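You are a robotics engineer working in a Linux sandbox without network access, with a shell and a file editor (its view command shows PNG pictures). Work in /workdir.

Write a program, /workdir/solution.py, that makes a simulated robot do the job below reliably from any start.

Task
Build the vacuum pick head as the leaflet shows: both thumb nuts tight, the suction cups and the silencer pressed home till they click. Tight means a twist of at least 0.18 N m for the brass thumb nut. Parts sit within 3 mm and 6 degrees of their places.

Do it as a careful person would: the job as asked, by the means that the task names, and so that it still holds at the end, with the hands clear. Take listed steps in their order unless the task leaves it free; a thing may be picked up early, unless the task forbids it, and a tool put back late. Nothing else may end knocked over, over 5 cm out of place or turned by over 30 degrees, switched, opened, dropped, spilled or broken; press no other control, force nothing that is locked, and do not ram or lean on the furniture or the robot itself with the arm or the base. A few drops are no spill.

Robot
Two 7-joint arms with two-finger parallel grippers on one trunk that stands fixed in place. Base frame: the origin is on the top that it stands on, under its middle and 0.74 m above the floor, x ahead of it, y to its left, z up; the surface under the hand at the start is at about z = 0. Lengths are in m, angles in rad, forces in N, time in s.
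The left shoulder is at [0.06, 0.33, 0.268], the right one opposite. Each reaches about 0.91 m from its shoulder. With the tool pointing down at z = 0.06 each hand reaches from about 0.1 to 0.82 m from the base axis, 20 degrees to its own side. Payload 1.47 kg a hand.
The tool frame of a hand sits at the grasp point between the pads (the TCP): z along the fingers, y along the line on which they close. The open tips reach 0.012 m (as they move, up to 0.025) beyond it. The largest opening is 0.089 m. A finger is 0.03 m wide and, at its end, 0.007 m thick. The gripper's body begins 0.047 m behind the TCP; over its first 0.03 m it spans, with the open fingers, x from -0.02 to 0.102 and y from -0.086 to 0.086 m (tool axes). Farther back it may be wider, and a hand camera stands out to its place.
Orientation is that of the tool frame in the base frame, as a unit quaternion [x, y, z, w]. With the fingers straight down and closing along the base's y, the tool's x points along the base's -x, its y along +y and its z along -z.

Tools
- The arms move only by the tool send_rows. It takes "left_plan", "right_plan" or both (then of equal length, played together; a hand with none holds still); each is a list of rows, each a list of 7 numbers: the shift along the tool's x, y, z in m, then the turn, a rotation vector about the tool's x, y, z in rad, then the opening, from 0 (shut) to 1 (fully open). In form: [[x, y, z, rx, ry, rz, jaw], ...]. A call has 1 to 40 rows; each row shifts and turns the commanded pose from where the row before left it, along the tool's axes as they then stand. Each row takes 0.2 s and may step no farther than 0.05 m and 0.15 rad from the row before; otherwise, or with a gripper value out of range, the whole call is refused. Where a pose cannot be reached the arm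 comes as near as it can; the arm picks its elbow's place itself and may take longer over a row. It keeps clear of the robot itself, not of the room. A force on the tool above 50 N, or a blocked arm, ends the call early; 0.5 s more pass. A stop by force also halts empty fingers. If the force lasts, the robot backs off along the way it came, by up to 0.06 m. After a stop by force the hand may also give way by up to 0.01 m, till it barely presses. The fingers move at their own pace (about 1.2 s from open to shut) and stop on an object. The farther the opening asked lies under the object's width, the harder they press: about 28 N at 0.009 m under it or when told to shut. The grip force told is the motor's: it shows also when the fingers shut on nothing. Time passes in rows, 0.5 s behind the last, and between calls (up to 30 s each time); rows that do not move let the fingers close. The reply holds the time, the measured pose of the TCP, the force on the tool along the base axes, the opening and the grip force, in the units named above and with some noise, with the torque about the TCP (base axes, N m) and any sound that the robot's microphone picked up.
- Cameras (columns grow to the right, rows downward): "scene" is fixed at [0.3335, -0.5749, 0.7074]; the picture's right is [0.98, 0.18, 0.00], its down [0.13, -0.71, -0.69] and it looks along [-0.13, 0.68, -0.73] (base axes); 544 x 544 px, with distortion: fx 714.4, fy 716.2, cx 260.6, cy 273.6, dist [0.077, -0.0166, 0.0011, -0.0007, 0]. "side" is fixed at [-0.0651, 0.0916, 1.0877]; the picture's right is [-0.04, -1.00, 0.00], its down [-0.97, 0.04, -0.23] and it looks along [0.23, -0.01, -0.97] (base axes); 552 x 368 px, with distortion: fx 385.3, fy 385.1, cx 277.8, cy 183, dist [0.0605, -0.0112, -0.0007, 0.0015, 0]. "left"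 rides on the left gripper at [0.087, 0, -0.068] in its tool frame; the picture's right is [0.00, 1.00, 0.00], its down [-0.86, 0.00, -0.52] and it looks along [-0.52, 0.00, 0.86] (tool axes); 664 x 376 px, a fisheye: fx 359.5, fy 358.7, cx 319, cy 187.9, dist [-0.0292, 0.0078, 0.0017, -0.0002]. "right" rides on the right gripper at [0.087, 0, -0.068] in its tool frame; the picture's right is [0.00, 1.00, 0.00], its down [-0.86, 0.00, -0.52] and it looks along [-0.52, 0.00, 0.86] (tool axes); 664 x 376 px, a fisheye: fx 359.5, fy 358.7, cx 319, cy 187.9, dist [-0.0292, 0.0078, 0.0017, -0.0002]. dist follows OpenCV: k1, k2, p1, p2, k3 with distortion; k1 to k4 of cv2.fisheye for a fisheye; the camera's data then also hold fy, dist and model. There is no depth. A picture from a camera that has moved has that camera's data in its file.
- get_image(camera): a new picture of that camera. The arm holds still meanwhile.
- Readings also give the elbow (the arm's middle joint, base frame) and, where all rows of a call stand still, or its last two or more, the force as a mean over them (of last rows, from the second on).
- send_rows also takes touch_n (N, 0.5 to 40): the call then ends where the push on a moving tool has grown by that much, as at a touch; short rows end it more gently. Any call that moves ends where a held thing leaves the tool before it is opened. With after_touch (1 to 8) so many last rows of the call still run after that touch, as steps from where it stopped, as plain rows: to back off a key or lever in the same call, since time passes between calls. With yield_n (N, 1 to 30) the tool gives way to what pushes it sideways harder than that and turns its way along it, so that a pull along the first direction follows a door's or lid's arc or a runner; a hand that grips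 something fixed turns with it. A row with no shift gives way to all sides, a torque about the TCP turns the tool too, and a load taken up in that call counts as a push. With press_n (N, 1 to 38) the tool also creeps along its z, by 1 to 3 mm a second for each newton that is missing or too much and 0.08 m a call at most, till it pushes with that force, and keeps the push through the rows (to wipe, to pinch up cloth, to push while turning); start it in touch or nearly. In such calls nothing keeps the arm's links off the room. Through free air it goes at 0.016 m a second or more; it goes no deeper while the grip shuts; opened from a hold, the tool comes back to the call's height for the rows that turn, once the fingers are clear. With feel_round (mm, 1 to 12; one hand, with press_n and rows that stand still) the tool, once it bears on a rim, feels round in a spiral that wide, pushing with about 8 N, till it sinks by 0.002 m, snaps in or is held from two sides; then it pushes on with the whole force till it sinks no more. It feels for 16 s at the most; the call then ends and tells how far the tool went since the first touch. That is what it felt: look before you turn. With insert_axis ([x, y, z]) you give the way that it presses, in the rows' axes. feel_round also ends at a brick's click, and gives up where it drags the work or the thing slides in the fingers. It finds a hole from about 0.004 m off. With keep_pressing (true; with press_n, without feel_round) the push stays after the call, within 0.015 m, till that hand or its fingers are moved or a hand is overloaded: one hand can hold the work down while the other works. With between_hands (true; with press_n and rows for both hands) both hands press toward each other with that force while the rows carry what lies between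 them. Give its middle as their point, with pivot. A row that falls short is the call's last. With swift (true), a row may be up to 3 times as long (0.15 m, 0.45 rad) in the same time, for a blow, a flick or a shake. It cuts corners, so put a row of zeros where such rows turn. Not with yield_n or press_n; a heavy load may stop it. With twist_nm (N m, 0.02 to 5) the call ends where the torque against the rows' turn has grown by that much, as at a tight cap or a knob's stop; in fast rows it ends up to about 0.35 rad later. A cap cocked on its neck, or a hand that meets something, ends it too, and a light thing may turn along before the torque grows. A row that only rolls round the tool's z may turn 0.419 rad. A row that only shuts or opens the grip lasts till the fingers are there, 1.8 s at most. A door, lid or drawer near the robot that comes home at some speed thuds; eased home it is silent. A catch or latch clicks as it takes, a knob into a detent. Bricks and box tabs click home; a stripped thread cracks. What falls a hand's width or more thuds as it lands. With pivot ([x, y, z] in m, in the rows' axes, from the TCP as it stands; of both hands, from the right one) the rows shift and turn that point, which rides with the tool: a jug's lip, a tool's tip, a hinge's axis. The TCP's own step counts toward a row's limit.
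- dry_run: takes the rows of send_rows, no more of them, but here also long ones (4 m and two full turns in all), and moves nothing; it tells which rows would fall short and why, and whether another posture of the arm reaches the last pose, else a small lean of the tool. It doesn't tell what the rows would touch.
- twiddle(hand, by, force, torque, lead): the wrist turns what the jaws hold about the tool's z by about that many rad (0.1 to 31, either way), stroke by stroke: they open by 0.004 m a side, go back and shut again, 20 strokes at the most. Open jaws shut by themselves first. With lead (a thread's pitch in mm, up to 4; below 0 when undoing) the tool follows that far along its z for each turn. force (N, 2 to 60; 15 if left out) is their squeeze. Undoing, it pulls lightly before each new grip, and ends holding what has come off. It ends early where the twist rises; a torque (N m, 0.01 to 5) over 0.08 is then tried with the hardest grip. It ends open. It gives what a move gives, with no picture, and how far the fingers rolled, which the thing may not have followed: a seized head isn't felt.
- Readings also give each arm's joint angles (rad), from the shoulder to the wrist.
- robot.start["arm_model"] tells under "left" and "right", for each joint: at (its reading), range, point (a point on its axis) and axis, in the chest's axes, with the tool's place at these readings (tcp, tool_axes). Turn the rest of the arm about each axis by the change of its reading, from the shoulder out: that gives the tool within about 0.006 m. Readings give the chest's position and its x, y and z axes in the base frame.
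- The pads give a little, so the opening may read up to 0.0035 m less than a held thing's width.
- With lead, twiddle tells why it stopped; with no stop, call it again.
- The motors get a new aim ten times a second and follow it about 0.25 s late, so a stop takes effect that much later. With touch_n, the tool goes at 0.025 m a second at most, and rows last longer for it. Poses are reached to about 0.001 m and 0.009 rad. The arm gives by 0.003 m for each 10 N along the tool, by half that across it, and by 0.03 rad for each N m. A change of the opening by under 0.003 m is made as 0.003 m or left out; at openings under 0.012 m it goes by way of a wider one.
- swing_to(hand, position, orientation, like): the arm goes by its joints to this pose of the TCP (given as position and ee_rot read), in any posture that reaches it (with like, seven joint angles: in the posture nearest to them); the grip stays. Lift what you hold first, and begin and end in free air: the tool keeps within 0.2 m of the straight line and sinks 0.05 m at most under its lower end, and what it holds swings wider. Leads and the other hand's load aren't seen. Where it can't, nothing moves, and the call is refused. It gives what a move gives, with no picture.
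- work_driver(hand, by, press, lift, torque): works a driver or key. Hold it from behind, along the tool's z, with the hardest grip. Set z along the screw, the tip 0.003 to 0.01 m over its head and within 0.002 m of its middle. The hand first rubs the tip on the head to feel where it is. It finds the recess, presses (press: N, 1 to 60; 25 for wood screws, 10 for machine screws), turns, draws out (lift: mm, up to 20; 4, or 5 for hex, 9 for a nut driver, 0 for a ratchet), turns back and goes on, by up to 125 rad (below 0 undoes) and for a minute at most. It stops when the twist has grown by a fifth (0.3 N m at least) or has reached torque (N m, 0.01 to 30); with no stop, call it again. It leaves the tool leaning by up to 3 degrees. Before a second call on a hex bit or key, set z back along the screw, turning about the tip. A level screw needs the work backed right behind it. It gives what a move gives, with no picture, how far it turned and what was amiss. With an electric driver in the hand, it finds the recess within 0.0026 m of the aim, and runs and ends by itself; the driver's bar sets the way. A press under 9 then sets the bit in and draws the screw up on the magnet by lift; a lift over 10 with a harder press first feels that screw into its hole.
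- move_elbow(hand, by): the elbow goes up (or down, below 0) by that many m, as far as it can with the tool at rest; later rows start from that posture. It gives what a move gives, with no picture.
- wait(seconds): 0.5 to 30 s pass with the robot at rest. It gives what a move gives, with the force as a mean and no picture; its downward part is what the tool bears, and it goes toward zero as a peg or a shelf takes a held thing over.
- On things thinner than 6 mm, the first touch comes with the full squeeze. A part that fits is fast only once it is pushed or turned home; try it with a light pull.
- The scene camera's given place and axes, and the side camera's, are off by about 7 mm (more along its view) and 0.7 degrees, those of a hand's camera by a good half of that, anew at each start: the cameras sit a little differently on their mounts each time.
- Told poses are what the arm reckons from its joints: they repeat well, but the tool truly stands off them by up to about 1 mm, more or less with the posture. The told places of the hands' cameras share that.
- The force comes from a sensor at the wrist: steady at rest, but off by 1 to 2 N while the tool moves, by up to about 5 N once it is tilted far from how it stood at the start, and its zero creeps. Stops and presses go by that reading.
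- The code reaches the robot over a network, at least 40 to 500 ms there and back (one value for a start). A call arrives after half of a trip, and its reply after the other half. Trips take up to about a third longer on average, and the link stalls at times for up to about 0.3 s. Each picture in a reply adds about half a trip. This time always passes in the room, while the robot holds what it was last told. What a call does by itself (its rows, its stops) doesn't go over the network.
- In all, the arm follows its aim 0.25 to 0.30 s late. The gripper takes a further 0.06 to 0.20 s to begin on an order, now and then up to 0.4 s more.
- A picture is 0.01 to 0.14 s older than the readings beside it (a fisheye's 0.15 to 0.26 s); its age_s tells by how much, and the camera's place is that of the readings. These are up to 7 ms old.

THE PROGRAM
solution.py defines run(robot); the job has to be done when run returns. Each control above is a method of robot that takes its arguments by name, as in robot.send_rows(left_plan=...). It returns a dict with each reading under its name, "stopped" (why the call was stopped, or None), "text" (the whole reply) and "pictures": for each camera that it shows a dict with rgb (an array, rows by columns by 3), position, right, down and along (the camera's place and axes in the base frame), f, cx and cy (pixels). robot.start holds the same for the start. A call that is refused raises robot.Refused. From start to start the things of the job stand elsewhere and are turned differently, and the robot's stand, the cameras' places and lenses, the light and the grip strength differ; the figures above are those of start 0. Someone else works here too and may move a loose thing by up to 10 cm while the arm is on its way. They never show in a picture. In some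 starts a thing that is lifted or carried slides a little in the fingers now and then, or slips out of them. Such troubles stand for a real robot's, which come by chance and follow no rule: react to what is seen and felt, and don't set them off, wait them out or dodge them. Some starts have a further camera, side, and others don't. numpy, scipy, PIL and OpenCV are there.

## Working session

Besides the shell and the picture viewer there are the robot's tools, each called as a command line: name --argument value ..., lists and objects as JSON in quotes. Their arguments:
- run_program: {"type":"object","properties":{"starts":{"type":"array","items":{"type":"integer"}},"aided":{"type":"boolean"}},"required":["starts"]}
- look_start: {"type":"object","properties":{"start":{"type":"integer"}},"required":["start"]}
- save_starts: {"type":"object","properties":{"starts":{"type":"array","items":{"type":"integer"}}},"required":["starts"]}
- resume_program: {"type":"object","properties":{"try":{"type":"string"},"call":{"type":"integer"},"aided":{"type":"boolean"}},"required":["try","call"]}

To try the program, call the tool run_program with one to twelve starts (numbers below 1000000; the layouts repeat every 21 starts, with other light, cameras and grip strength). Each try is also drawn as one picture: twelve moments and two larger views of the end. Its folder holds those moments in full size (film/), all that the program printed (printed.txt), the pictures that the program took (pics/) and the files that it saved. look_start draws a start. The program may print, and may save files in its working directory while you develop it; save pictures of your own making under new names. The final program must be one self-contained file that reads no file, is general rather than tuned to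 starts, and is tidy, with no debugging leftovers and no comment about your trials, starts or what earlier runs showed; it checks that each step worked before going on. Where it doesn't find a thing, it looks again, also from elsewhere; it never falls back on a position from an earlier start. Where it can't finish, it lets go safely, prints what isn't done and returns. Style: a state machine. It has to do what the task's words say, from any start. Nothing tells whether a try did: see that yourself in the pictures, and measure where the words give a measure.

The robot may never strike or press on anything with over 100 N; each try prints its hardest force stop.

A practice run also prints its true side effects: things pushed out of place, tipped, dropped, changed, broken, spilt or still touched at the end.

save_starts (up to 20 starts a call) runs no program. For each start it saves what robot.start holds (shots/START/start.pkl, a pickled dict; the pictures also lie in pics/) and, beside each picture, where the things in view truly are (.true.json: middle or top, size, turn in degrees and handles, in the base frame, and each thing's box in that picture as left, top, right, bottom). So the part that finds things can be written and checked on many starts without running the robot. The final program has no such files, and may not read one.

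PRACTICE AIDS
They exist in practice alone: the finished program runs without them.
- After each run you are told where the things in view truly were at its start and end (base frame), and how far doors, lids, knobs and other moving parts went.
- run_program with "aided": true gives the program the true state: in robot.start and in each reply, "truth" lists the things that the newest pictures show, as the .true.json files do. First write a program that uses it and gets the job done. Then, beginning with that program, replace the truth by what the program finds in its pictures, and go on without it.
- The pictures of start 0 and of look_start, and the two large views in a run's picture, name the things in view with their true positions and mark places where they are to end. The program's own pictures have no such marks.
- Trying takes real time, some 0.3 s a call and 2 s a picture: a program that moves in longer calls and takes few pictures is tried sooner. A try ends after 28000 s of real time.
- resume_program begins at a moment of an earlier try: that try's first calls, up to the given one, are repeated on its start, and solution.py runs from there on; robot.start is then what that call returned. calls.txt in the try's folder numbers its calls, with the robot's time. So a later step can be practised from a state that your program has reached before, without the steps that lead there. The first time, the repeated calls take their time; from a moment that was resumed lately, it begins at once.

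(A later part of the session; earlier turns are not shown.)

```bash
cd /workdir && cat dev/e_arms.py dev/f_job.py
```

```text
# ------------------------------------------------------------ driving an arm

GIVE = 0.0003  # how far the arm yields to each newton


class Arm:
    """One arm: the pose and opening it was last told, and its newest readings."""

    def __init__(self, robot, hand):
        self.robot, self.hand, self.clicked = robot, hand, False
        self.note(robot.start)
        self.aim, self.width = self.tool, self.opening
        self.mount, self.tint = MOUNT, None

    def note(self, reply):
        def read(name):
            return np.array(reply[f"{self.hand}_{name}"], float)
        self.tool = pose(read("position"), Rotation.from_quat(read("ee_rot")).as_rotvec())
        self.joints, self.opening = read("joint angles"), float(read("opening"))
        self.wrist = SIDE[self.hand] * self.joints[6]  # grows as the tool turns about its z
        self.force, self.torque = read("force"), read("wrist_torque")
        self.clicked |= "snap" in str(reply.get("heard"))

    def call(self, control, **arguments):
        """Use a control and take its readings; tells whether it was stopped."""
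        try:
            reply = getattr(self.robot, control)(**arguments)
        except self.robot.Refused as refusal:
            raise Trouble(f"{control} was refused: {refusal}") from refusal
        self.note(reply)
        if reply["stopped"]:
            self.aim = self.tool
        return bool(reply["stopped"])

    def plan(self, rows):
        jaw = min(self.width / WIDEST, 1.0)
        return {f"{self.hand}_plan": [[*map(float, row), jaw] for row in rows]}

    def send(self, rows, **options):
        return self.call("send_rows", **self.plan(rows), **options)

    def rows(self, way, step):
        """Rows that lead in straight lines through some poses."""
        rows = []
        for start, end in zip([self.aim, *way], way):
            change = inverse(start) @ end
            shift, turn = change[:3, 3], turn_of(change)
            count = int(max(1, np.ceil(np.linalg.norm(shift) / step), np.ceil(np.linalg.norm(turn) / 0.14)))
            rows += [np.r_[carry(pose(turn=-turn * n / count), shift), turn] / count for n in range(count)]
        return rows

    def reaches(self, way):
        reply = self.robot.dry_run(**self.plan(self.rows(way, 0.03)))
        return "every row is in reach" in reply["text"]

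    def move(self, *way, step=0.03):
        rows, self.aim = self.rows(way, step), way[-1]
        if self.send(rows) or distance(self.tool, self.aim) > 0.008:
            self.aim = self.tool
            raise Trouble("a move was cut short")

    def feel(self, goal, force, step=0.004):
        """Move toward a pose till the push grows by a force; tells whether it did."""
        rows, self.aim = self.rows([goal], step), goal
        return self.send(rows, touch_n=force)

    def swing(self, joints, tool=None):
        tool = arm_at(self.hand, joints)[0] if tool is None else tool
        if self.call("swing_to", hand=self.hand, position=tool[:3, 3].tolist(), like=joints.tolist(),
                     orientation=Rotation.from_matrix(tool[:3, :3]).as_quat().tolist()):
            raise Trouble("a swing was stopped")
        self.aim = tool

    def travel(self, space, tool, load=NO_LOAD):
        *stops, end = space.route(self.joints, tool, self.opening, load)
        for joints in stops:
            self.swing(joints)
        self.swing(end, tool)

    def press(self, force, feeling):
        """Push straight down; if feeling, feel round for the way in first."""
        options = {"feel_round": 4} if feeling else {}
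        if not self.send([np.zeros(6)] * (5 if feeling else 12), press_n=force,
                         insert_axis=(-self.aim[2, :3]).tolist(), **options):
            self.aim = shifted(self.tool, -GIVE * self.force[2] * UP)
            self.move(self.tool)

    def roll(self, angle, step, lead=0.0, **options):
        """Turn about the fingers' axis, following a thread's lead; tells whether it was stopped."""
        count = int(abs(angle) / step) + 1
        row = np.array([0, 0, lead / (2 * np.pi), 0, 0, 1]) * angle / count
        self.aim = self.aim @ pose(row[:3] * count, row[3:] * count)
        return self.send([row] * count, **options)

    def grips(self, kind):
        return self.width == 0 and abs(self.opening - kind.width) < 0.004

    def grip(self, width):
        if abs(width - self.width) > 0.001:
            self.width = width
            self.send([np.zeros(6)])

    def picture(self):
        self.call("wait", seconds=0.5)
        return self.robot.get_image(camera=self.hand)["pictures"][self.hand]


# ----------------------------------------------------------------- the job

SURVEY_STOPS = [(64, 0.014), (11, 0.03), (-42, 0.06), (-95, WIDEST)]  # headings, and openings for calibrating
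LEAD, TIGHT = 0.00125, 0.3  # of the studs' thread, and the twist given to the nuts
PUSH = {CUP: 24, SILENCER: 26}
MOST_TROUBLES, MOST_STEPS = 14, 160  # for each seat


class State(enum.Enum):
    SURVEY = enum.auto()    # look over the whole table and calibrate the hand cameras
    CHOOSE = enum.auto()    # decide on the next errand
    SEARCH = enum.auto()    # look elsewhere for a part that is missing
    APPROACH = enum.auto()  # hover over the errand's part and look at it
    GRASP = enum.auto()
    CARRY = enum.auto()     # bring the part over its target and look at both
    SET_DOWN = enum.auto()
    INSERT = enum.auto()
    PRESS = enum.auto()
    SCREW = enum.auto()
    RELEASE = enum.auto()   # let go, back off and see whether the part stays
    RECOVER = enum.auto()
    FINISH = enum.auto()
    END = enum.auto()


class Job:
    """The state machine. One arm works at a time; the other one is parked."""

    def __init__(self, robot):
        self.arms = {hand: Arm(robot, hand) for hand in HANDS}
        self.arm = self.arms["right"]
        self.world = self.planner = self.errand = self.view = None
        self.todo = list(SEATS)
        self.holding = False
        self.way_out = []  # poses that lead the hand from its work back into free air
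        self.leads = {}    # for each missing kind, the places that have yet to be looked at
        self.troubles = self.steps = self.tries = 0

    def run(self):
        state = State.SURVEY
        while state is not State.END:
            self.steps += 1
            if self.troubles > MOST_TROUBLES or self.steps > MOST_STEPS:
                state = State.FINISH
            try:
                state = getattr(self, state.name.lower())()
            except Trouble as trouble:
                print(f"{state.name}: {trouble}")
                self.troubles += 1
                state = State.END if state is State.FINISH else State.RECOVER
        print("Not done: " + ", ".join(seat.name for seat in self.todo) if self.todo else "The pick head is built.")

    # What the states share.

    @property
    def manifold(self):
        return next(iter(self.world.of_kind(MANIFOLD)), None)

    def snapshot(self, arm):
        """A picture with the pose, the opening and the parts of the robot that go with it."""
        picture, other = arm.picture(), self.arms[OTHER[arm.hand]]
        own = arm_at(arm.hand, arm.joints)[1][BEAD_LINK < 3]
        return picture, arm.tool, arm.opening, np.vstack([FIXED_BEADS, arm_beads(other.hand, other.joints), own])

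    def look(self):
        arm, errand = self.arm, self.errand
        self.view = View(*self.snapshot(arm), arm.mount, arm.tint)
        if self.holding:
            errand.thing.frame = arm.tool @ errand.hold
            found = fit_held(self.view, errand.thing)
            if found.quality > 0.5 and distance(found.frame, errand.thing.frame) > 0.0018 * errand.thing.kind.round:
                errand.thing.frame, errand.hold = found.frame, inverse(arm.tool) @ found.frame
        self.world.look(self.view, [errand.thing] if self.holding else [])

    def travel(self, hand, tool):
        if hand != self.arm.hand:
            self.travel(self.arm.hand, parked(self.arm.hand))
            self.arm = self.planner.arm = self.arms[hand]
        load = place_beads(self.errand.hold, self.errand.thing.beads()) if self.holding else NO_LOAD
        self.arm.travel(self.planner.space(hand, self.world.things), tool, load)

    def descend(self, way, goal):
        """Go down to a goal by some poses, if the arm can; the same poses will lead it out again."""
        if not self.arm.reaches([*way, goal]):
            self.blame(goal, "the arm cannot go all the way down")
        self.way_out = way[::-1]
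        self.arm.move(*way)

    def back_off(self):
        way, self.way_out = [tool for tool in self.way_out if tool[2, 3] > self.arm.aim[2, 3] + 0.001], []
        if way:
            self.arm.move(*way)

    def blame(self, tool, why):
        """Give up on a tool pose, so that the planner prefers others."""
        self.planner.failures.append((self.arm.hand, tool))
        raise Trouble(why)

    def check_grip(self):
        if not self.arm.grips(self.errand.thing.kind):
            raise Trouble(f"the {self.errand.thing.kind.name} is not in the fingers")

    def short_of(self, height):
        """How far the held part's underside is above a height."""
        return self.arm.tool[2, 3] - self.errand.place[2, 3] + self.errand.seat.home - height

    def tick_off(self, seat):
        self.todo.remove(seat)
        self.troubles = self.steps = 0
        self.planner.failures.clear()

    def lacking(self):
        """The kinds of which fewer are known than the job still needs, the most urgent first."""
        fitted = self.manifold.fitted if self.manifold else {}
        needed = [MANIFOLD] + [seat.kind for seat in self.todo if seat not in fitted]
        return [kind for kind in dict.fromkeys(needed) if len(self.world.of_kind(kind)) < needed.count(kind)]

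    # The states. Each returns the next one.

    def survey(self):
        for arm in self.arms.values():
            arm.move(shifted(arm.aim, max(HIGH - arm.aim[2, 3], 0.001) * UP))
        self.arm, other = sorted(self.arms.values(), key=lambda arm: arm.joints[0])
        views = []
        for arm, idle, stops in ((other, self.arm, SURVEY_STOPS), (self.arm, other, SURVEY_STOPS[::-1])):
            idle.travel(Space(idle.hand, [], arm.joints), parked(idle.hand))
            shots = []
            for heading, opening in stops:
                tool = around_base(arm.hand, 0.33, rad(heading + 7 * self.troubles), HIGH, rad(12))
                arm.travel(Space(arm.hand, [], idle.joints), tool)
                arm.grip(opening)
                shots.append(self.snapshot(arm))
            arm.tint = table_colour([shot[0] for shot in shots])
            seen = [View(*shot, MOUNT, arm.tint) for shot in shots]
            arm.mount = calibrate(seen)
            for view in seen:
                view.aim(arm.mount)
            views += seen
        self.world = World(views)
        self.planner = Planner(self.world, self.arm)
        return State.CHOOSE

    def choose(self):
        if not self.todo:
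            return State.FINISH
        self.leads = {kind: self.leads.get(kind) for kind in self.lacking()}
        if any(leads != [] for leads in self.leads.values()):
            return State.SEARCH
        seat, manifold = self.todo[0], self.manifold
        if not manifold or not (seat in manifold.fitted or self.world.of_kind(seat.kind)):
            print(f"No {seat.kind.name if manifold else MANIFOLD.name} is to be found.")
            return State.FINISH
        self.errand = self.planner.bedding(manifold, self.todo) or self.planner.toward(seat, manifold)
        hover = withdrawn(self.errand.pick)
        if not (self.view and self.errand.hand == self.arm.hand and alike(hover, self.view.tool)):
            return State.APPROACH
        if not self.errand.thing.fresh:
            self.blame(self.errand.pick, f"the {self.errand.thing.kind.name} does not show clearly")
        return State.GRASP

    def search(self):
        kind = next(kind for kind, leads in self.leads.items() if leads != [])
        leads = self.leads[kind] = self.leads[kind] or self.planner.leads(kind)
        while leads:
            point, far = leads[0]
            vantage = self.planner.vantage(point, far)
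            leads[:] = [(other, span) for other, span in leads if span != far or np.linalg.norm(other - point) > 0.05]
            if vantage:
                self.travel(*vantage)
                self.arm.grip(WIDEST)
                self.look()
                points = np.array([point] + [other for other, _ in leads])
                shown = self.view.shows(points, Solids.of(self.world.of_kind(*FLAT_KINDS)))[1:]
                leads[:] = [(other, span) for (other, span), seen in zip(leads, shown)
                            if not seen or np.linalg.norm(other - self.view.eye) > span + 0.16]
                break
        return State.CHOOSE

    def approach(self):
        self.travel(self.errand.hand, withdrawn(self.errand.pick))
        self.arm.grip(self.errand.opening)
        self.look()
        return State.CHOOSE

    def grasp(self):
        arm, errand = self.arm, self.errand
        pick, kind = errand.pick, errand.thing.kind
        arm.grip(errand.opening)
        self.descend([withdrawn(pick), withdrawn(pick, 0), withdrawn(pick, 0, BACK / 2)], pick)
        if arm.feel(pick, 4) and distance(arm.tool, pick) > 0.002:
            self.blame(pick, f"the fingers met something above the {kind.name}")
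        arm.grip(0)
        if not arm.grips(kind):
            self.blame(pick, f"the fingers shut on {arm.opening:.4f} m instead of the {kind.name}")
        errand.hold = shifted(errand.hold, carry(inverse(arm.tool), pick[:3, 3]) * [1, 0, 1])
        self.holding, self.tries, arm.clicked = True, 0, False
        if errand.thing not in self.world.things:
            height = self.manifold.fitted.pop(errand.seat)
            errand.target = shifted(arm.aim @ errand.hold, (errand.seat.home - height) * UP)
            return State.INSERT
        self.world.things.remove(errand.thing)
        self.way_out = [withdrawn(pick, RISE if pick[2, 3] > 0.05 else LIFT, 0), withdrawn(pick)]
        self.back_off()
        self.check_grip()
        return State.CARRY

    def carry(self):
        self.tries += 1
        if self.tries > 4 and self.errand.seat:
            self.errand = self.planner.renewed(replace(self.errand, seat=None, target=None), self.manifold)
        planned = self.errand.place
        self.travel(self.errand.hand, self.planner.lookout(self.errand))
        self.check_grip()
        self.look()
        self.errand = errand = self.planner.renewed(self.errand, self.manifold)
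        if not alike(errand.place, planned):
            return State.CARRY
        if errand.seat and not self.manifold.fresh:
            self.blame(planned, "the manifold does not show clearly")
        return State.INSERT if errand.seat else State.SET_DOWN

    def set_down(self):
        place = self.errand.place
        self.descend([withdrawn(place), withdrawn(place, LIFT, 0), withdrawn(place, 0.008, 0)], place)
        self.check_grip()
        self.arm.feel(shifted(place, -0.003 * UP), 3, 0.002)
        if self.arm.tool[2, 3] > place[2, 3] + 0.006:
            self.errand.target = None
            self.blame(place, f"the {self.errand.thing.kind.name} met something above the table")
        return State.RELEASE

    def insert(self):
        arm, seat, place = self.arm, self.errand.seat, self.errand.place
        sunk = shifted(place, (seat.sunk - seat.home) * UP)
        if self.short_of(seat.entry) > 0.01:
            entry = withdrawn(place, seat.entry - seat.home + 0.004, 0)
            self.descend([withdrawn(place), withdrawn(place, RISE, 0), entry], sunk)
        self.way_out = [withdrawn(place, RISE, 0), withdrawn(place)]
        self.check_grip()
        if self.short_of(seat.sunk) > 0:
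            arm.feel(shifted(sunk, -0.002 * UP), 3, 0.002)
        if seat.kind is not CUP and self.short_of(seat.sunk) > 0.0015:
            arm.press(8, feeling=True)
        self.check_grip()
        if seat.kind is not CUP and self.short_of(seat.sunk) > 0.002:
            self.blame(place, f"the {seat.kind.name} stays {1000 * self.short_of(seat.sunk):.1f} mm too high")
        return State.SCREW if seat.kind is NUT else State.PRESS if seat.kind in PUSH else State.RELEASE

    def press(self):
        arm, seat = self.arm, self.errand.seat
        arm.press(PUSH[seat.kind], feeling=seat.kind is CUP)
        if not arm.clicked and self.short_of(seat.home) < 0.004:
            arm.press(PUSH[seat.kind] + 8, feeling=False)
        if not arm.clicked and not arm.feel(shifted(arm.aim, 0.005 * UP), 4, 0.0005):
            self.blame(self.errand.place, f"the {seat.kind.name} did not click and comes off")
        return State.RELEASE

    def screw(self):
        arm, errand, seat = self.arm, self.errand, self.errand.seat
        first, last = self.planner.stroke(arm, errand.opening)
        free_turn = 2 * np.pi * self.short_of(seat.home) / LEAD
        lowest, turned = errand.place[2, 3], 0.0
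        self.holding, self.way_out = False, [withdrawn(errand.place)]
        self.manifold.fitted[seat] = seat.sunk
        while turned < free_turn + 20:
            start, angle = arm.wrist, last - arm.wrist
            lead = np.clip(2 * np.pi * (arm.aim[2, 3] - lowest) / max(angle, 0.1), 0, LEAD)
            stopped = angle > 0.1 and arm.roll(angle, 0.4 if turned + angle < free_turn - 3 else 0.2, lead, twist_nm=0.12)
            turned += arm.wrist - start
            for _ in range(10 * stopped):
                if arm.torque[2] > TIGHT or arm.wrist > last + 0.1:
                    break
                arm.roll(0.05, 0.025)
            self.manifold.fitted[seat] = max(seat.home, seat.sunk - LEAD * turned / (2 * np.pi))
            if stopped and arm.torque[2] > 0.8 * TIGHT:
                return State.RELEASE
            arm.grip(NUT.width + 0.009)
            arm.roll(first - arm.wrist, 0.41)
            arm.grip(0)
            self.check_grip()
        raise Trouble("the thumb nut does not draw tight")

    def release(self):
        arm, errand, manifold = self.arm, self.errand, self.manifold
        thing, seat = errand.thing, errand.seat
        self.holding, self.way_out = False, [withdrawn(arm.aim, 0), withdrawn(arm.aim)]
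        if seat:
            manifold.fitted[seat], manifold.seen_from = seat.home, 1.0
            if seat.kind.round:
                self.tick_off(seat)
        else:
            thing.frame = stance(replace(thing, frame=errand.target)) if aslant(thing) else errand.target
            self.world.things.append(thing)
        arm.grip(errand.opening)
        self.back_off()
        self.look()
        if seat in self.todo:
            self.world.check_seat(self.view, manifold, seat)
            if abs(manifold.fitted.get(seat, 1) - seat.home) > 0.003:
                raise Trouble(f"the {seat.kind.name} does not show in its place")
            manifold.fitted[seat] = seat.home
            self.tick_off(seat)
        return State.CHOOSE

    def recover(self):
        arm = self.arm
        arm.call("wait", seconds=0.5)
        if not self.planner:
            return State.SURVEY
        if self.holding and not arm.grips(self.errand.thing.kind):
            self.holding = False
            self.errand.thing.frame = arm.tool @ self.errand.hold
            self.world.lose(self.errand.thing)
        if not self.holding and arm.width == 0:
            arm.grip(max(self.errand.opening, arm.opening + 0.007))
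        self.back_off()
        if self.holding:
            self.errand = self.planner.renewed(self.errand, self.manifold)
            return State.CARRY
        self.look()
        return State.CHOOSE

    def finish(self):
        arm = self.arm
        if self.holding:
            start = arm.aim
            arm.feel(shifted(start, -min(start[2, 3], 0.15) * UP), 3)
            self.holding, self.way_out = False, [withdrawn(arm.aim, 0), withdrawn(arm.aim)]
        if arm.width == 0:
            arm.grip(arm.opening + 0.01)
        self.back_off()
        if self.planner:
            self.travel(arm.hand, parked(arm.hand))
        return State.END


def run(robot):
    Job(robot).run()
```

```bash
cd /workdir && cat dev/c_sight.py
```

```text
# ------------------------------------------------------------------- sight

MOUNT = np.array([[0, -.8559, -.51716, .08657], [1, 0, 0, 0], [0, -.51716, .8559, -.0683], [0, 0, 0, 1]])
TABLE_GREEN = np.array([0.72, 1.0, 0.84])
CHANNELS = {"pale": (1, 0, 0), "dark": (0, -1, 0), "blue": (-.5, -.5, 1), "gold": (1, -.6, -.4)}
COMPASS = circle(0, 1.0, 0.0, 20)[:, :2]
COARSE = 4  # pixels for each cell of a coarse picture


def table_colour(pictures):
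    """The table's colour in one camera: the greenest large part of its pictures."""
    pixels = np.vstack([picture["rgb"][::8, ::8].reshape(-1, 3) for picture in pictures]) + 1.0
    pixels = pixels[pixels[:, 1] > np.percentile(pixels[:, 1], 30)]
    greenness = np.log(pixels) @ [-1, 2, -1]
    return np.median(pixels[greenness > 0.8 * np.percentile(greenness, 85)], axis=0)


class View:
    """A hand camera's picture, balanced on the table's green, with what the robot itself hides."""

    def __init__(self, picture, tool, opening, robot_beads, mount, table):
        self.focal = np.array([picture["f"], picture["fy"]])
        self.centre = np.array([picture["cx"], picture["cy"]])
        self.bend = np.r_[picture["dist"][3::-1], 1.0]
        self.size = np.array(picture["rgb"].shape[1::-1])
        self.tool, self.opening, self.robot_beads = tool, opening, robot_beads
        self.aim(mount)
        self.balance(cv2.GaussianBlur(picture["rgb"].astype(np.float32), (0, 0), 0.7), table)

    def aim(self, mount):
        self.frame = self.tool @ mount
        self.into, self.eye = inverse(self.frame), self.frame[:3, 3]
        cells = [np.arange((COARSE - 1) / 2, size, COARSE) for size in self.size]
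        self.coarse_rays = self.rays(np.stack(np.meshgrid(*cells), -1))
        self.cover = np.full(self.size[::-1], np.inf, np.float32)
        fingers = place_beads(self.tool, finger_beads(self.opening))
        for spheres, in_front in ((self.robot_beads, False), (fingers, True)):
            far = np.linalg.norm(spheres[:, :3] - self.eye, axis=1)
            spots, ahead = self.project(spheres[:, :3]), carry(self.into, spheres[:, :3])[:, 2] / far
            for n in np.argsort(-far):
                if ahead[n] > 0.2:
                    radius = self.focal[0] * spheres[n, 3] / far[n] * (1.3 - 0.25 * ahead[n]) + 3
                    cv2.circle(self.cover, spots[n].round().astype(int), int(radius),
                               0.0 if in_front else far[n] - 0.3 * spheres[n, 3], -1)

    def balance(self, rgb, table):
        """Scale the colours so that the table has its known green, and sort the pixels by colour."""
        coarse = (cv2.resize(rgb, self.coarse_rays.shape[1::-1], interpolation=cv2.INTER_AREA) + 1) / table
        alike = np.linalg.norm(np.log(coarse / coarse[..., 1:2]), axis=-1) < 0.08
        light = np.median(np.r_[coarse[alike, 1], np.ones(200)])
        self.rgb = rgb * np.float32(TABLE_GREEN / table / light)
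        red, green, blue = np.moveaxis(cv2.GaussianBlur(self.rgb, (0, 0), 0.7) + np.float32(0.04), -1, 0)
        warm, cold = np.log(red / green / 0.73), np.log(blue / green / 0.845)
        plain = (warm > 0.13) & (warm < 0.65) & (np.abs(cold - 0.1) < 0.35)
        masks = {"table": (warm < 0.11) & (warm > -0.3) & (np.abs(cold) < 0.1) & (green > 0.3),
                 "blue": (cold - warm > 0.55) & (cold > 0.3),
                 "gold": (cold < -0.3) & (warm > 0.0) & (warm < 0.95),
                 "yellow": cold < -0.92,
                 "glare": (warm > 0.2) & (warm < 0.65) & (cold < 0.2) & (red > 1.2),
                 "red": warm > 0.95,
                 "pale": plain & (red > 0.95),
                 "dark": plain & (green < 0.75)}
        self.masks = {colour: mask.astype(np.uint8) for colour, mask in masks.items()}

    def behind(self, colour):
        """The same view, but with the pixels of a colour taken to hide whatever is there."""
        view = copy.copy(self)
        view.cover = np.where(cv2.dilate(self.masks[colour], disc(2)), np.float32(0), self.cover)
        return view

    def project(self, points):
        seen = carry(self.into, points)
        aside = np.hypot(seen[..., 0], seen[..., 1]) + 1e-12
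        angle = np.minimum(np.arctan2(aside, seen[..., 2]), 1.5)
        scale = angle * np.polyval(self.bend, angle ** 2) / aside
        return seen[..., :2] * scale[..., None] * self.focal + self.centre

    def rays(self, spots):
        plane = (spots - self.centre) / self.focal
        angle = bent = np.linalg.norm(plane, axis=-1, keepdims=True)
        for _ in range(4):
            angle = bent / np.polyval(self.bend, angle ** 2)
        return np.concatenate([unit(plane) * np.sin(angle), np.cos(angle)], -1) @ self.frame[:3, :3].T

    def on_level(self, rays, z):
        return self.eye + rays * (self.eye[2] - z) / np.maximum(-rays[..., 2:], 0.05)

    @staticmethod
    def sample(image, spots, how=cv2.INTER_NEAREST):
        return cv2.remap(image, spots.astype(np.float32), None, how)

    def shows(self, points, solids):
        """Which points lie in the picture, hidden neither by the robot nor by these bodies."""
        spots, far = self.project(points), np.linalg.norm(points - self.eye, axis=-1)
        inside = np.all((spots > 4) & (spots < self.size - 5), axis=-1)
        return (inside & (self.sample(self.cover, spots[None])[0] > far)
                & (solids.depth(self.eye, unit(points - self.eye)) > far - 0.002))

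    def outline(self, kind, frame):
        """Points on a kind's edges as they would show here, with outward directions and channels."""
        out, eye = [], carry(inverse(frame), self.eye)
        for rim in kind.rims:
            if rim.side * unit(eye - rim.points[0])[2] < 0.3 * abs(rim.side):
                continue
            shown = dot(eye - rim.points, rim.outward) > 0
            points = rim.points - np.outer(shown, rim.sink * UP)
            spots, ahead, beside = self.project(carry(frame, np.stack(
                [points, points + 1e-4 * rim.along, points + 1e-4 * rim.outward])))
            normals = unit(ahead - spots)[:, ::-1] * [1, -1]
            out.append((points, normals * np.sign(dot(normals, beside - spots))[:, None], rim.colour))
        for colour, cloud in kind.knobs:
            out.append((cloud[np.argmax(self.project(carry(frame, cloud)) @ COMPASS.T, 0)], COMPASS, colour))
        return (carry(frame, np.vstack([points for points, _, _ in out])),
                np.vstack([normals for _, normals, _ in out]),
                np.vstack([np.tile(CHANNELS[colour], (len(points), 1)) for points, _, colour in out]))

    def edges(self, spots, normals, channels, reach):
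        """How far along each normal its channel falls most steeply, in pixels; nan where it doesn't."""
        steps = np.arange(-reach - 1.5, reach + 1.6, 0.5)
        lines, aside = spots[:, None] + steps[:, None] * normals[:, None], normals[:, None, ::-1] * [1, -1]
        colours = sum(self.sample(self.rgb, lines + side * aside, cv2.INTER_LINEAR) for side in (-1, 0, 1))
        profile = dot(colours, channels[:, None]) / 3
        fall = profile[:, :-4] - profile[:, 4:]
        before, here, after, steps = fall[:, :-2], fall[:, 1:-1], fall[:, 2:], steps[3:-3]
        worth = (here >= before) * (here > after) * (here > 0.06) * here * np.exp(-(steps / reach) ** 2)
        best = np.arange(len(spots)), np.argmax(worth, axis=1)
        nudge = 0.25 * (before - after)[best] / np.minimum((before - 2 * here + after)[best], -1e-6)
        return np.where(worth[best] > 0, steps[best[1]] + nudge, np.nan)

    def stencil(self, cloud, origin=(0, 0), size=None):
        """The outline of a cloud of points, filled, in the picture or in a window of it."""
        image = np.zeros(self.size[::-1] if size is None else size, np.uint8)
        corners = np.round(8 * (self.project(cloud) - origin)).astype(np.int32)
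        return cv2.fillConvexPoly(image, cv2.convexHull(corners), 1, shift=3)


@dataclass
class Fit:
    frame: np.ndarray
    quality: float  # share of the edge points in view that lie on an edge of the picture
    shown: float    # share of the edge points that are in view
    count: float    # and their number


def fit(sights, frame, slack, reaches, others, hinge=None, close=1.2):
    """Move a frame till the members' edges in each (view, members) lie on those of the picture.

    It moves along and about the axes of hinge, about as far as slack says for each of the six.
    The shares count for the worse of the hinge's x and y, so that a bar's ends weigh as its sides do.
    """
    hinge = frame if hinge is None else hinge
    slack, moved, start = np.asarray(slack, float), np.zeros(6), inverse(hinge) @ frame
    for reach in reaches:
        matches = []
        for view, members in sights:
            for n, (kind, place) in enumerate(members):
                points, normals, channels = view.outline(kind, frame @ place)
                shown = view.shows(points, others + Solids([(k, frame @ p) for k, p in members[n + 1:]]))
                spots = view.project(points)
                goals = dot(spots, normals) + view.edges(spots, normals, channels, reach)
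                matches.append((view, carry(start @ inverse(frame), points), normals, goals, shown))
        shown = np.concatenate([match[-1] for match in matches])
        if shown.sum() < 5:
            return Fit(frame, 0.0, 0.0, 0.0)
        for _ in range(3):
            slopes, misses = [], []
            for view, local, normals, goals, _ in matches:
                points = carry(pose(moved[:3], moved[3:]), local)
                reached = dot(view.project(carry(hinge, points + 1e-5 * np.eye(4, 3)[:, None])), normals)
                pull = (reached[:3] - reached[3]).T / 1e-5
                slopes.append(np.c_[pull, np.cross(points - moved[:3], pull)])
                misses.append(goals - reached[3])
            slopes, misses = np.vstack(slopes), np.nan_to_num(np.concatenate(misses), nan=1e3)
            trust = shown / (1 + (misses / (0.3 * reach)) ** 2) ** 2 / max(0.5 * reach, 1.0) ** 2
            weighted = (slopes * slack).T * trust
            moved += slack * np.linalg.solve(weighted @ (slopes * slack) + np.eye(6),
                                             weighted @ misses - moved / np.maximum(slack, 1e-9))
        frame = hinge @ pose(moved[:3], moved[3:]) @ start
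    bearing = unit(slopes[:, :2]) ** 2
    return Fit(frame, np.min((shown & (np.abs(misses) < close)) @ bearing / (shown @ bearing + 0.3)),
               np.min(shown @ bearing / bearing.sum(axis=0)) * len(sights), np.min(shown @ bearing))


def fit_held(view, thing):
    """Fit a part between the pads, which leave it free to slide and to pitch."""
    sideways = 0.0 if thing.kind.round else 1.0
    slack = (.003, .0005 * sideways, .002, 0, .04, .005 * sideways)
    return fit([(view, thing.features())], thing.frame, slack, (14, 7, 3, 2), Solids([]), view.tool, close=1.8)


def finger_edges(opening):
    """The edges of the dark fingers that their hand's camera sees against the table."""
    y, z = opening / 2 - 0.0001, tip(opening)
    lines = [((.0157, y + .003, z - .0011), (.0157, y + .0055, z - .0011), 4, UP),
             ((.0157, y + .007, z - .003), (.0157, y + .007, z - .015), 6, (0, 1, 0))]
    if opening > 0.045:
        lines += [((-.011, y, z - .00015), (.009, y, z - .00015), 6, (0, -1, 0)),
                  ((-.01445, y, z - .005), (-.01445, y, z - .025), 6, (0, -1, 0))]
    rims = [Rim("dark", np.linspace(a, b, count) * flip, unit(np.subtract(b, a)) * flip, flip * outward)
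            for a, b, count, outward in lines for flip in np.array([[1, 1, 1], [1, -1, 1]])]
    return Kind("fingers", "dark", [], rims)


def calibrate(views):
    """Where a camera truly sits on its hand, from views of the fingers at several openings."""
    sights = []
    for view in views:
        view = copy.copy(view)
        view.tool = np.eye(4)
        view.aim(MOUNT)
        view.cover[:] = np.inf
        sights.append((view, [(finger_edges(view.opening), np.eye(4))]))
    starts = [pose(shift) for shift in itertools.product((-.004, 0, .004), repeat=3)]
    rough = max((fit(sights, start, [.005] * 3 + [0] * 3, (12, 6, 3), Solids([]), MOUNT) for start in starts),
                key=lambda found: found.quality)
    found = fit(sights, rough.frame, [.005] * 3 + [.01] * 3, (4, 2, 2), Solids([]), MOUNT)
    if found.quality < 0.5:
        raise Trouble("the fingers do not show where they should")
    return inverse(found.frame) @ MOUNT


# ------------------------------------------------------- finding flat things

CELL = 0.004
GRID = np.stack(np.meshgrid(np.arange(-0.36, 0.68, CELL), np.arange(-1.0, 1.0, CELL), indexing="ij"), -1)


def from_above(views, z, solids, colours):
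    """For each cell of the grid at a height: the share of the views in which it has each colour."""
    shares, total = np.zeros((len(colours),) + GRID.shape[:2], np.float32), np.zeros(GRID.shape[:2])
    for view in views:
        span = 1.5 * view.eye[2]
        window = tuple(slice(*np.clip((np.array([-span, span]) + at - first) / CELL, 0, 999).astype(int))
                       for at, first in zip(view.eye, GRID[0, 0]))
        points = np.dstack([GRID[window], np.full(total[window].shape, z)])
        spots, far = view.project(points), np.linalg.norm(points - view.eye, axis=-1)
        free = np.isinf(solids.depth(view.eye, view.coarse_rays)).astype(np.uint8)
        weight = view.sample(free, spots / COARSE - 0.4) * (view.sample(view.cover, spots) > far) / far ** 4
        total[window] += weight
        for share, colour in zip(shares, colours):
            share[window] += weight * view.sample(view.masks[colour], spots)
    return dict(zip(colours, shares / np.float32(total + 1e-9))), total > 0


def likely_places(thing, views, solids):
    """The frames at which a thing's coloured rectangles agree best with the views."""
    members = [(kind, place) for kind, place in thing.members() if kind.face]
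    face = [(colour, x + place[0, 3], y, half_x, half_y) for kind, place in members
            for colour, x, y, half_x, half_y in kind.face if kind is thing.kind or colour not in (None, "table")]
    colours = sorted({colour for colour, *_ in face if colour})
    level = 0.007 if thing.kind in (GASKET, PLATE) else 0.0
    shares, seen = from_above(views, level + max(kind.top + place[2, 3] for kind, place in members), solids, colours)
    if not seen.any():
        return []
    window = ndimage.find_objects(seen.astype(int))[0]
    layers = {colour: (share - shares[thing.kind.colour if colour == "table" else "table"])[window]
              for colour, share in shares.items()}
    for colour in {"blue", "gold"} & set(colours):
        layers[colour] = np.minimum(2 * cv2.dilate(shares[colour][window], np.ones((3, 3))), 1)
    span = int(max(np.hypot(abs(x) + half_x, abs(y) + half_y) for _, x, y, half_x, half_y in face) / CELL) + 1
    cells = np.dstack(np.mgrid[-span:span + 1, -span:span + 1]) * CELL
< truncated lines 264-289 >
...05):
            return found
        frame, reaches = flat(*found.frame[:2, 3], yaw_of(found.frame), level), reaches[-2:]
    elif frame[2, 2] > np.cos(0.05):
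        frame = flat(*frame[:2, 3], yaw_of(frame), frame[2, 3] * (frame[2, 3] > 0.004))
    return fit(sights, frame, (.01, .01, .0005, .002, .002, .06), reaches, others, close=close)


# ------------------------------------------------------- finding round parts

ROUND_KINDS = {"gold": (NUT, SILENCER), "blue": (CUP,)}
ATTITUDES = [(0, 0.0)] + [(1, yaw) for yaw in rad(np.arange(0, 180, 20))]


def knob_stencil(view, members, colour):
    out = np.zeros(view.size[::-1], np.uint8)
    for kind, frame in members:
        for cloud in (cloud for knob_colour, cloud in kind.knobs if knob_colour == colour):
            out |= view.stencil(carry(frame, cloud))
    return out


def disc(radius):
    return cv2.getStructuringElement(cv2.MORPH_ELLIPSE, (2 * radius + 1,) * 2)


def filled(mask, filling):
    """A mask with the bays and holes of its blobs closed, as far as they are of a filling."""
    hulls = np.zeros_like(mask)
    for outline in cv2.findContours(mask, cv2.RETR_EXTERNAL, cv2.CHAIN_APPROX_SIMPLE)[0]:
        hull = cv2.convexHull(outline)
        if cv2.contourArea(outline) > 0.4 * cv2.contourArea(hull):
            cv2.fillConvexPoly(hulls, hull, 1)
    return mask | (hulls & filling)


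def best_round(view, kind, spot, coloured, plain, members):
    """The part of a kind that best covers the coloured pixels at a spot and spares the plain ones.

    It may stand or lie, on the table or on a member. With it come its score and the shares of both that it covers.
    """
    ray, solids = view.rays(spot), Solids(members)
    reach = int(0.026 * view.focal[0] / np.linalg.norm(view.on_level(ray, 0.02) - view.eye)) + 3
    window = spot + np.dstack(np.meshgrid(*[np.arange(-2 * reach, 2 * reach + 1)] * 2))
    depth = np.minimum(solids.depth(view.eye, view.rays(window)), view.sample(view.cover, window))
    coloured, plain, yellow = (view.sample(mask, window) for mask in (coloured, plain, view.masks["yellow"]))
    signs = coloured - np.float32(plain)
    yellow = yellow[2 * reach - 2:2 * reach + 3, 2 * reach - 2:2 * reach + 3].mean()
    supports = [(0.0, None)] + [(frame[2, 3] + kind.top, Solids([(kind, frame)])) for kind, frame in members]
    best = (0.0, None, 0.0, 1.0)
    for level, support in supports:
        if support and (level > 0.045 or support.distance(view.on_level(ray, level + 0.01)) > 0.025):
            continue
        shown = signs * (depth > np.linalg.norm(view.on_level(ray, level + 0.012) - view.eye) - 0.004)
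        for quarters, yaw in ATTITUDES:
            place = about(2, yaw) @ resting(kind, quarters)
            cloud = carry(place, kind.knobs[0][1])
            centre = cloud.mean(axis=0)
            inner = view.stencil(cloud - centre + view.on_level(ray, level + centre[2]),
                                 spot - reach, (2 * reach + 1,) * 2)
            near, wide = cv2.dilate(inner, disc(1)), cv2.dilate(inner, disc(3))
            scores = (cv2.matchTemplate(np.maximum(shown, 0), np.float32(0.5 * inner + near - 0.5 * wide), cv2.TM_CCORR)
                      + cv2.matchTemplate(np.minimum(shown, 0), np.float32(inner), cv2.TM_CCORR))
            _, score, _, (column, row) = cv2.minMaxLoc(scores)
            score *= (1 - quarters * (0.25 if kind is NUT else 0.07)) * (0.96 if support else 1.0)
            score *= 1 - 0.3 * abs(yellow - (kind is SILENCER))
            foot = view.on_level(view.rays(spot + [column - reach, row - reach]), level + centre[2]) - centre
            thing = Thing(kind, shifted(place, foot))
            if (score > best[0] and solids.distance(thing.middle) > 0.003
                    and (not support or support.distance(foot) < 0.002)):
                covered = shown[row:row + 2 * reach + 1, column:column + 2 * reach + 1][inner > 0]
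                best = (score, thing, np.mean(covered > 0), np.mean(covered < 0))
    return best


def round_parts(view, colour, mask, members):
    """The loose round parts that show in a colour's mask, besides the known members."""
    known = cv2.dilate(knob_stencil(view, members, colour), disc(2))
    plain = 1 - cv2.dilate(view.masks["gold"] | view.masks["blue"] | mask, disc(1))
    coloured, found = mask * (1 - known), []
    untried = cv2.morphologyEx(coloured, cv2.MORPH_CLOSE, disc(1))
    for _ in range(14):
        _, thickness, _, spot = cv2.minMaxLoc(cv2.distanceTransform(untried, cv2.DIST_L2, 3))
        if thickness < 2.5:
            break
        cv2.circle(untried, spot, int(2 * thickness), 0, -1)
        guesses = [best_round(view, kind, np.array(spot, float), coloured, plain, members) for kind in ROUND_KINDS[colour]]
        for _, thing, covered, bare in sorted(guesses, key=lambda guess: -guess[0]):
            if covered < 0.35 or bare > 0.25 * covered:
                continue
            thing.frame = turned_over(view, thing) if looks_reversed(view, thing) else thing.frame
            edges = fit([(view, thing.members())], thing.frame, (.003, .003, 0, 0, 0, .3 * attitude(thing)), (4, 2),
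                        Solids(members), stance(thing), close=1.5)
            if edges.quality > 0.3:
                thing.frame, thing.fresh = edges.frame, True
                thing.seen_from = np.linalg.norm(thing.middle - view.eye) / min(covered + bare + 0.15, 1.0) ** 2
                found.append(thing)
                members = members + thing.placed()
                used = cv2.dilate(knob_stencil(view, thing.placed(), colour), disc(2)) > 0
                coloured[used] = untried[used] = 0
                break
    return found


def turned_over(view, thing):
    """A round part's frame if its ends are the other way about, with the same outline in a view."""
    middle = thing.kind.knobs[0][1][:, 2]
    middle = (middle.min() + middle.max()) / 2
    turned = Thing(thing.kind, thing.frame @ lifted(middle) @ about(0, np.pi) @ lifted(-middle))
    ray = thing.middle - view.eye
    return shifted(turned.frame, ray * (thing.middle[2] - turned.middle[2]) / min(ray[2], -0.02))


def looks_reversed(view, thing):
    """Whether a near view shows a cup's socket, a nut's washer or a silencer's stem at the other end."""
    def mean(image, frame, radius, z):
        spots = view.project(carry(frame, circle(0, radius, z)))
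        return view.sample(image, spots[None], cv2.INTER_LINEAR)[0].astype(float).mean(axis=0)

    kind, frames = thing.kind, (thing.frame, turned_over(view, thing))
    facing = unit(view.eye - thing.middle) @ thing.frame[:3, 2]
    if np.linalg.norm(thing.middle - view.eye) > (0.4 if kind is NUT else 0.3):
        return False
    if kind is SILENCER or abs(facing) < 0.4:
        here, there = (mean(view.masks["table"], frame, .002, .002 if kind is NUT else .005) for frame in frames)
        return kind is not CUP and attitude(thing) == 1 and here > there + 0.3
    foot_first = frames[int(facing > 0)]
    if not view.shows(carry(foot_first, circle(0, .005, 0)), Solids([])).all():
        return False
    if kind is CUP:
        shade = mean(view.rgb, foot_first, .001, 0)[2] / mean(view.rgb, foot_first, .005, 0)[2]
        return shade < 0.7 if facing > 0 else shade > 0.9
    washer, wheel = (np.log(mean(view.rgb, foot_first, *ring) + 0.05) @ (1, 0, -1) for ring in ((.006, 0), (.011, .005)))
    return washer < 0.4 * wheel if facing > 0 else washer > 0.7 * wheel


# ------------------------------------------------------------ what is known

class World:
    """Where the table and the things on it were last seen."""

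    def __init__(self, views):
        self.things, self.lost_at = [], {}
        shares, _ = from_above(views, 0.0, Solids([]), ["table"])
        green = ndimage.binary_opening(shares["table"] > 0.6, iterations=3)
        labels, _ = ndimage.label(green)
        sizes = np.bincount(labels[green])
        self.edges = ConvexHull(GRID[green & (sizes[labels] > 0.15 * sizes.max())]).equations
        self.missing = [Thing(kind, np.eye(4)) for kind in FLAT_KINDS]
        for thing in list(self.missing):
            self.search(thing, views, Solids.of(self.things))
        for view in views:
            self.note_round_parts(view, [])

    def of_kind(self, *kinds):
        return [thing for thing in self.things if thing.kind in kinds]

    def without(self, *things):
        return [thing for thing in self.things if thing not in things]

    def loose(self, *besides):
        """The parts other than the manifold."""
        return [thing for thing in self.without(*besides) if thing.kind in PARTS[1:]]

    def inland(self, points):
        """How far points lie inside the table's edges."""
        return -np.max(points[..., :2] @ self.edges[:, :2].T + self.edges[:, 2], axis=-1)

    def lose(self, thing):
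        """Note that a thing is not where its frame says."""
        self.things, self.lost_at[thing.kind] = self.without(thing), thing.middle * [1, 1, 0]
        if not thing.kind.round:
            self.missing.append(thing)

    def note(self, thing, frame, distance):
        thing.frame, thing.seen_from, thing.fresh = frame, distance, True
        self.things = self.without(thing) + [thing]
        self.missing = [other for other in self.missing if other is not thing]

    def look(self, view, held):
        """Bring all this up to date with a view; held is a list of what the hand carries."""
        for thing in self.things:
            thing.fresh = False
        for thing in self.of_kind(*FLAT_KINDS):
            self.track(thing, view, Solids.of(self.without(thing) + held))
        for thing in list(self.missing):
            self.search(thing, [view], Solids.of(self.things + held))
        self.note_round_parts(view, held)

    def track(self, thing, view, others):
        """Fit a flat thing where it was; if it has been moved, look for it all over the view."""
        spheres = place_beads(thing.frame, thing.beads())
        skin = spheres[:, :3] + spheres[:, 3:] * UP
        skin, far = skin[view.shows(skin, others)], np.linalg.norm(thing.middle - view.eye)
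        if len(skin) < 0.08 * len(spheres) or far > 0.5:
            return
        found = fit_flat(thing, thing.frame, [view], others, (10, 6, 3, 2))
        if found.quality < 0.7 and far < 0.3:
            found = max([found] + [fit_flat(thing, thing.frame @ flat(*step), [view], others, (7, 3, 2))
                                   for step in 0.006 * COMPASS[::3]], key=lambda found: found.quality)
        if found.quality > 0.6 and found.count > 4:
            if far < max(0.3, thing.seen_from) or distance(found.frame, thing.frame) > 0.012 * far:
                self.note(thing, found.frame, far)
        elif len(skin) < 0.25 * len(spheres):
            return
        elif view.sample(view.masks["table"], view.project(skin)[None]).mean() > 0.6:
            self.lose(thing)
        elif far < 0.3:
            self.search(thing, [view], others)

    def search(self, thing, views, others):
        """Look for a flat thing all over some views, and note it if it is there."""
        fits = [fit_flat(thing, frame, views, others, (12, 8, 4, 3))
                for frame in likely_places(thing, views, others)]
        fits = [found for found in fits if found.shown > 0.2 and others.distance(
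            carry(found.frame, (0, 0, thing.kind.top)), 0.01) > -0.001 and self.inland(found.frame[:3, 3]) > -0.2]
        best = max(fits, key=lambda found: found.quality, default=None)
        if best and best.quality > 0.55:
            self.note(thing, best.frame, 2 * min(np.linalg.norm(best.frame[:3, 3] - view.eye) for view in views))

    def note_round_parts(self, view, held):
        """Keep the round parts that are hidden here or known better, and find all others anew."""
        solids = Solids.of([thing for thing in self.things if not thing.kind.round] + held)
        ground, depth = view.on_level(view.coarse_rays, 0.012), solids.depth(view.eye, view.coarse_rays)
        far = np.linalg.norm(ground - view.eye, axis=-1)
        area, open_table = (cv2.resize(np.uint8(cells), view.size, interpolation=cv2.INTER_NEAREST) for cells in (
            (self.inland(ground) > -0.015) & (far < 0.7) & (depth > 0.7 * far),
            ndimage.binary_erosion(np.isinf(depth), iterations=2, border_value=1)))
        glare = view.masks["glare"] * open_table * np.isinf(view.cover)
        masks = {"gold": filled(view.masks["gold"] | glare, 1 - view.masks["table"]), "blue": view.masks["blue"]}
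        doubtful = []
        for thing in self.of_kind(NUT, SILENCER, CUP):
            far = np.linalg.norm(thing.middle - view.eye)
            if far < 0.65 and view.shows(carry(thing.frame, thing.kind.knobs[0][1]), solids).mean() > 0.8:
                inside = knob_stencil(view, thing.placed(), thing.kind.colour) > 0
                if masks[thing.kind.colour][inside].mean() < 0.3 or view.masks["table"][inside].mean() > 0.3:
                    self.lose(thing)
                elif far < max(1.2 * thing.seen_from, 0.3):
                    self.things.remove(thing)
                    doubtful.append(thing)
        for colour, mask in masks.items():
            members = [member for thing in self.things + held for member in thing.placed()]
            sight = view.behind("blue") if colour == "gold" else view
            found = round_parts(sight, colour, mask * area, members)
            for old in (thing for thing in doubtful if thing.kind.colour == colour):
                rivals = [new for new in found if new.fresh and np.linalg.norm(old.middle - new.middle) < 0.025]
                if all(new.seen_from > max(1.2 * old.seen_from, 0.3) for new in rivals):
                    found = [new for new in found if new not in rivals] + [old]
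                for new in rivals:
                    if new.kind is old.kind and np.linalg.norm(old.middle - new.middle) < 0.009 \
                            and new.frame[:3, 2] @ old.frame[:3, 2] < -0.7:
                        new.frame = turned_over(view, new)
            for thing in found:
                if thing.fresh and looks_reversed(sight, thing):
                    thing.frame = turned_over(view, thing)
            self.things += found

    def check_seat(self, view, manifold, seat):
        """Measure how high the part on a seat stands, or strike it off if it is not there."""
        height = manifold.fitted.pop(seat)
        found = fit([(view, [(seat.kind, np.eye(4))])], manifold.frame @ lifted(height, seat.x),
                    (.001, .001, .005, 0, .02 * (not seat.kind.round), .005), (10, 5, 3, 2), Solids.of(self.things))
        place = inverse(manifold.frame) @ found.frame
        if found.quality > 0.4 and np.hypot(place[0, 3] - seat.x, place[1, 3]) < 0.003 and abs(place[2, 0]) < 0.025:
            manifold.fitted[seat] = place[2, 3]
        elif not seat.kind.round:
            self.things.append(Thing(seat.kind, found.frame))
```

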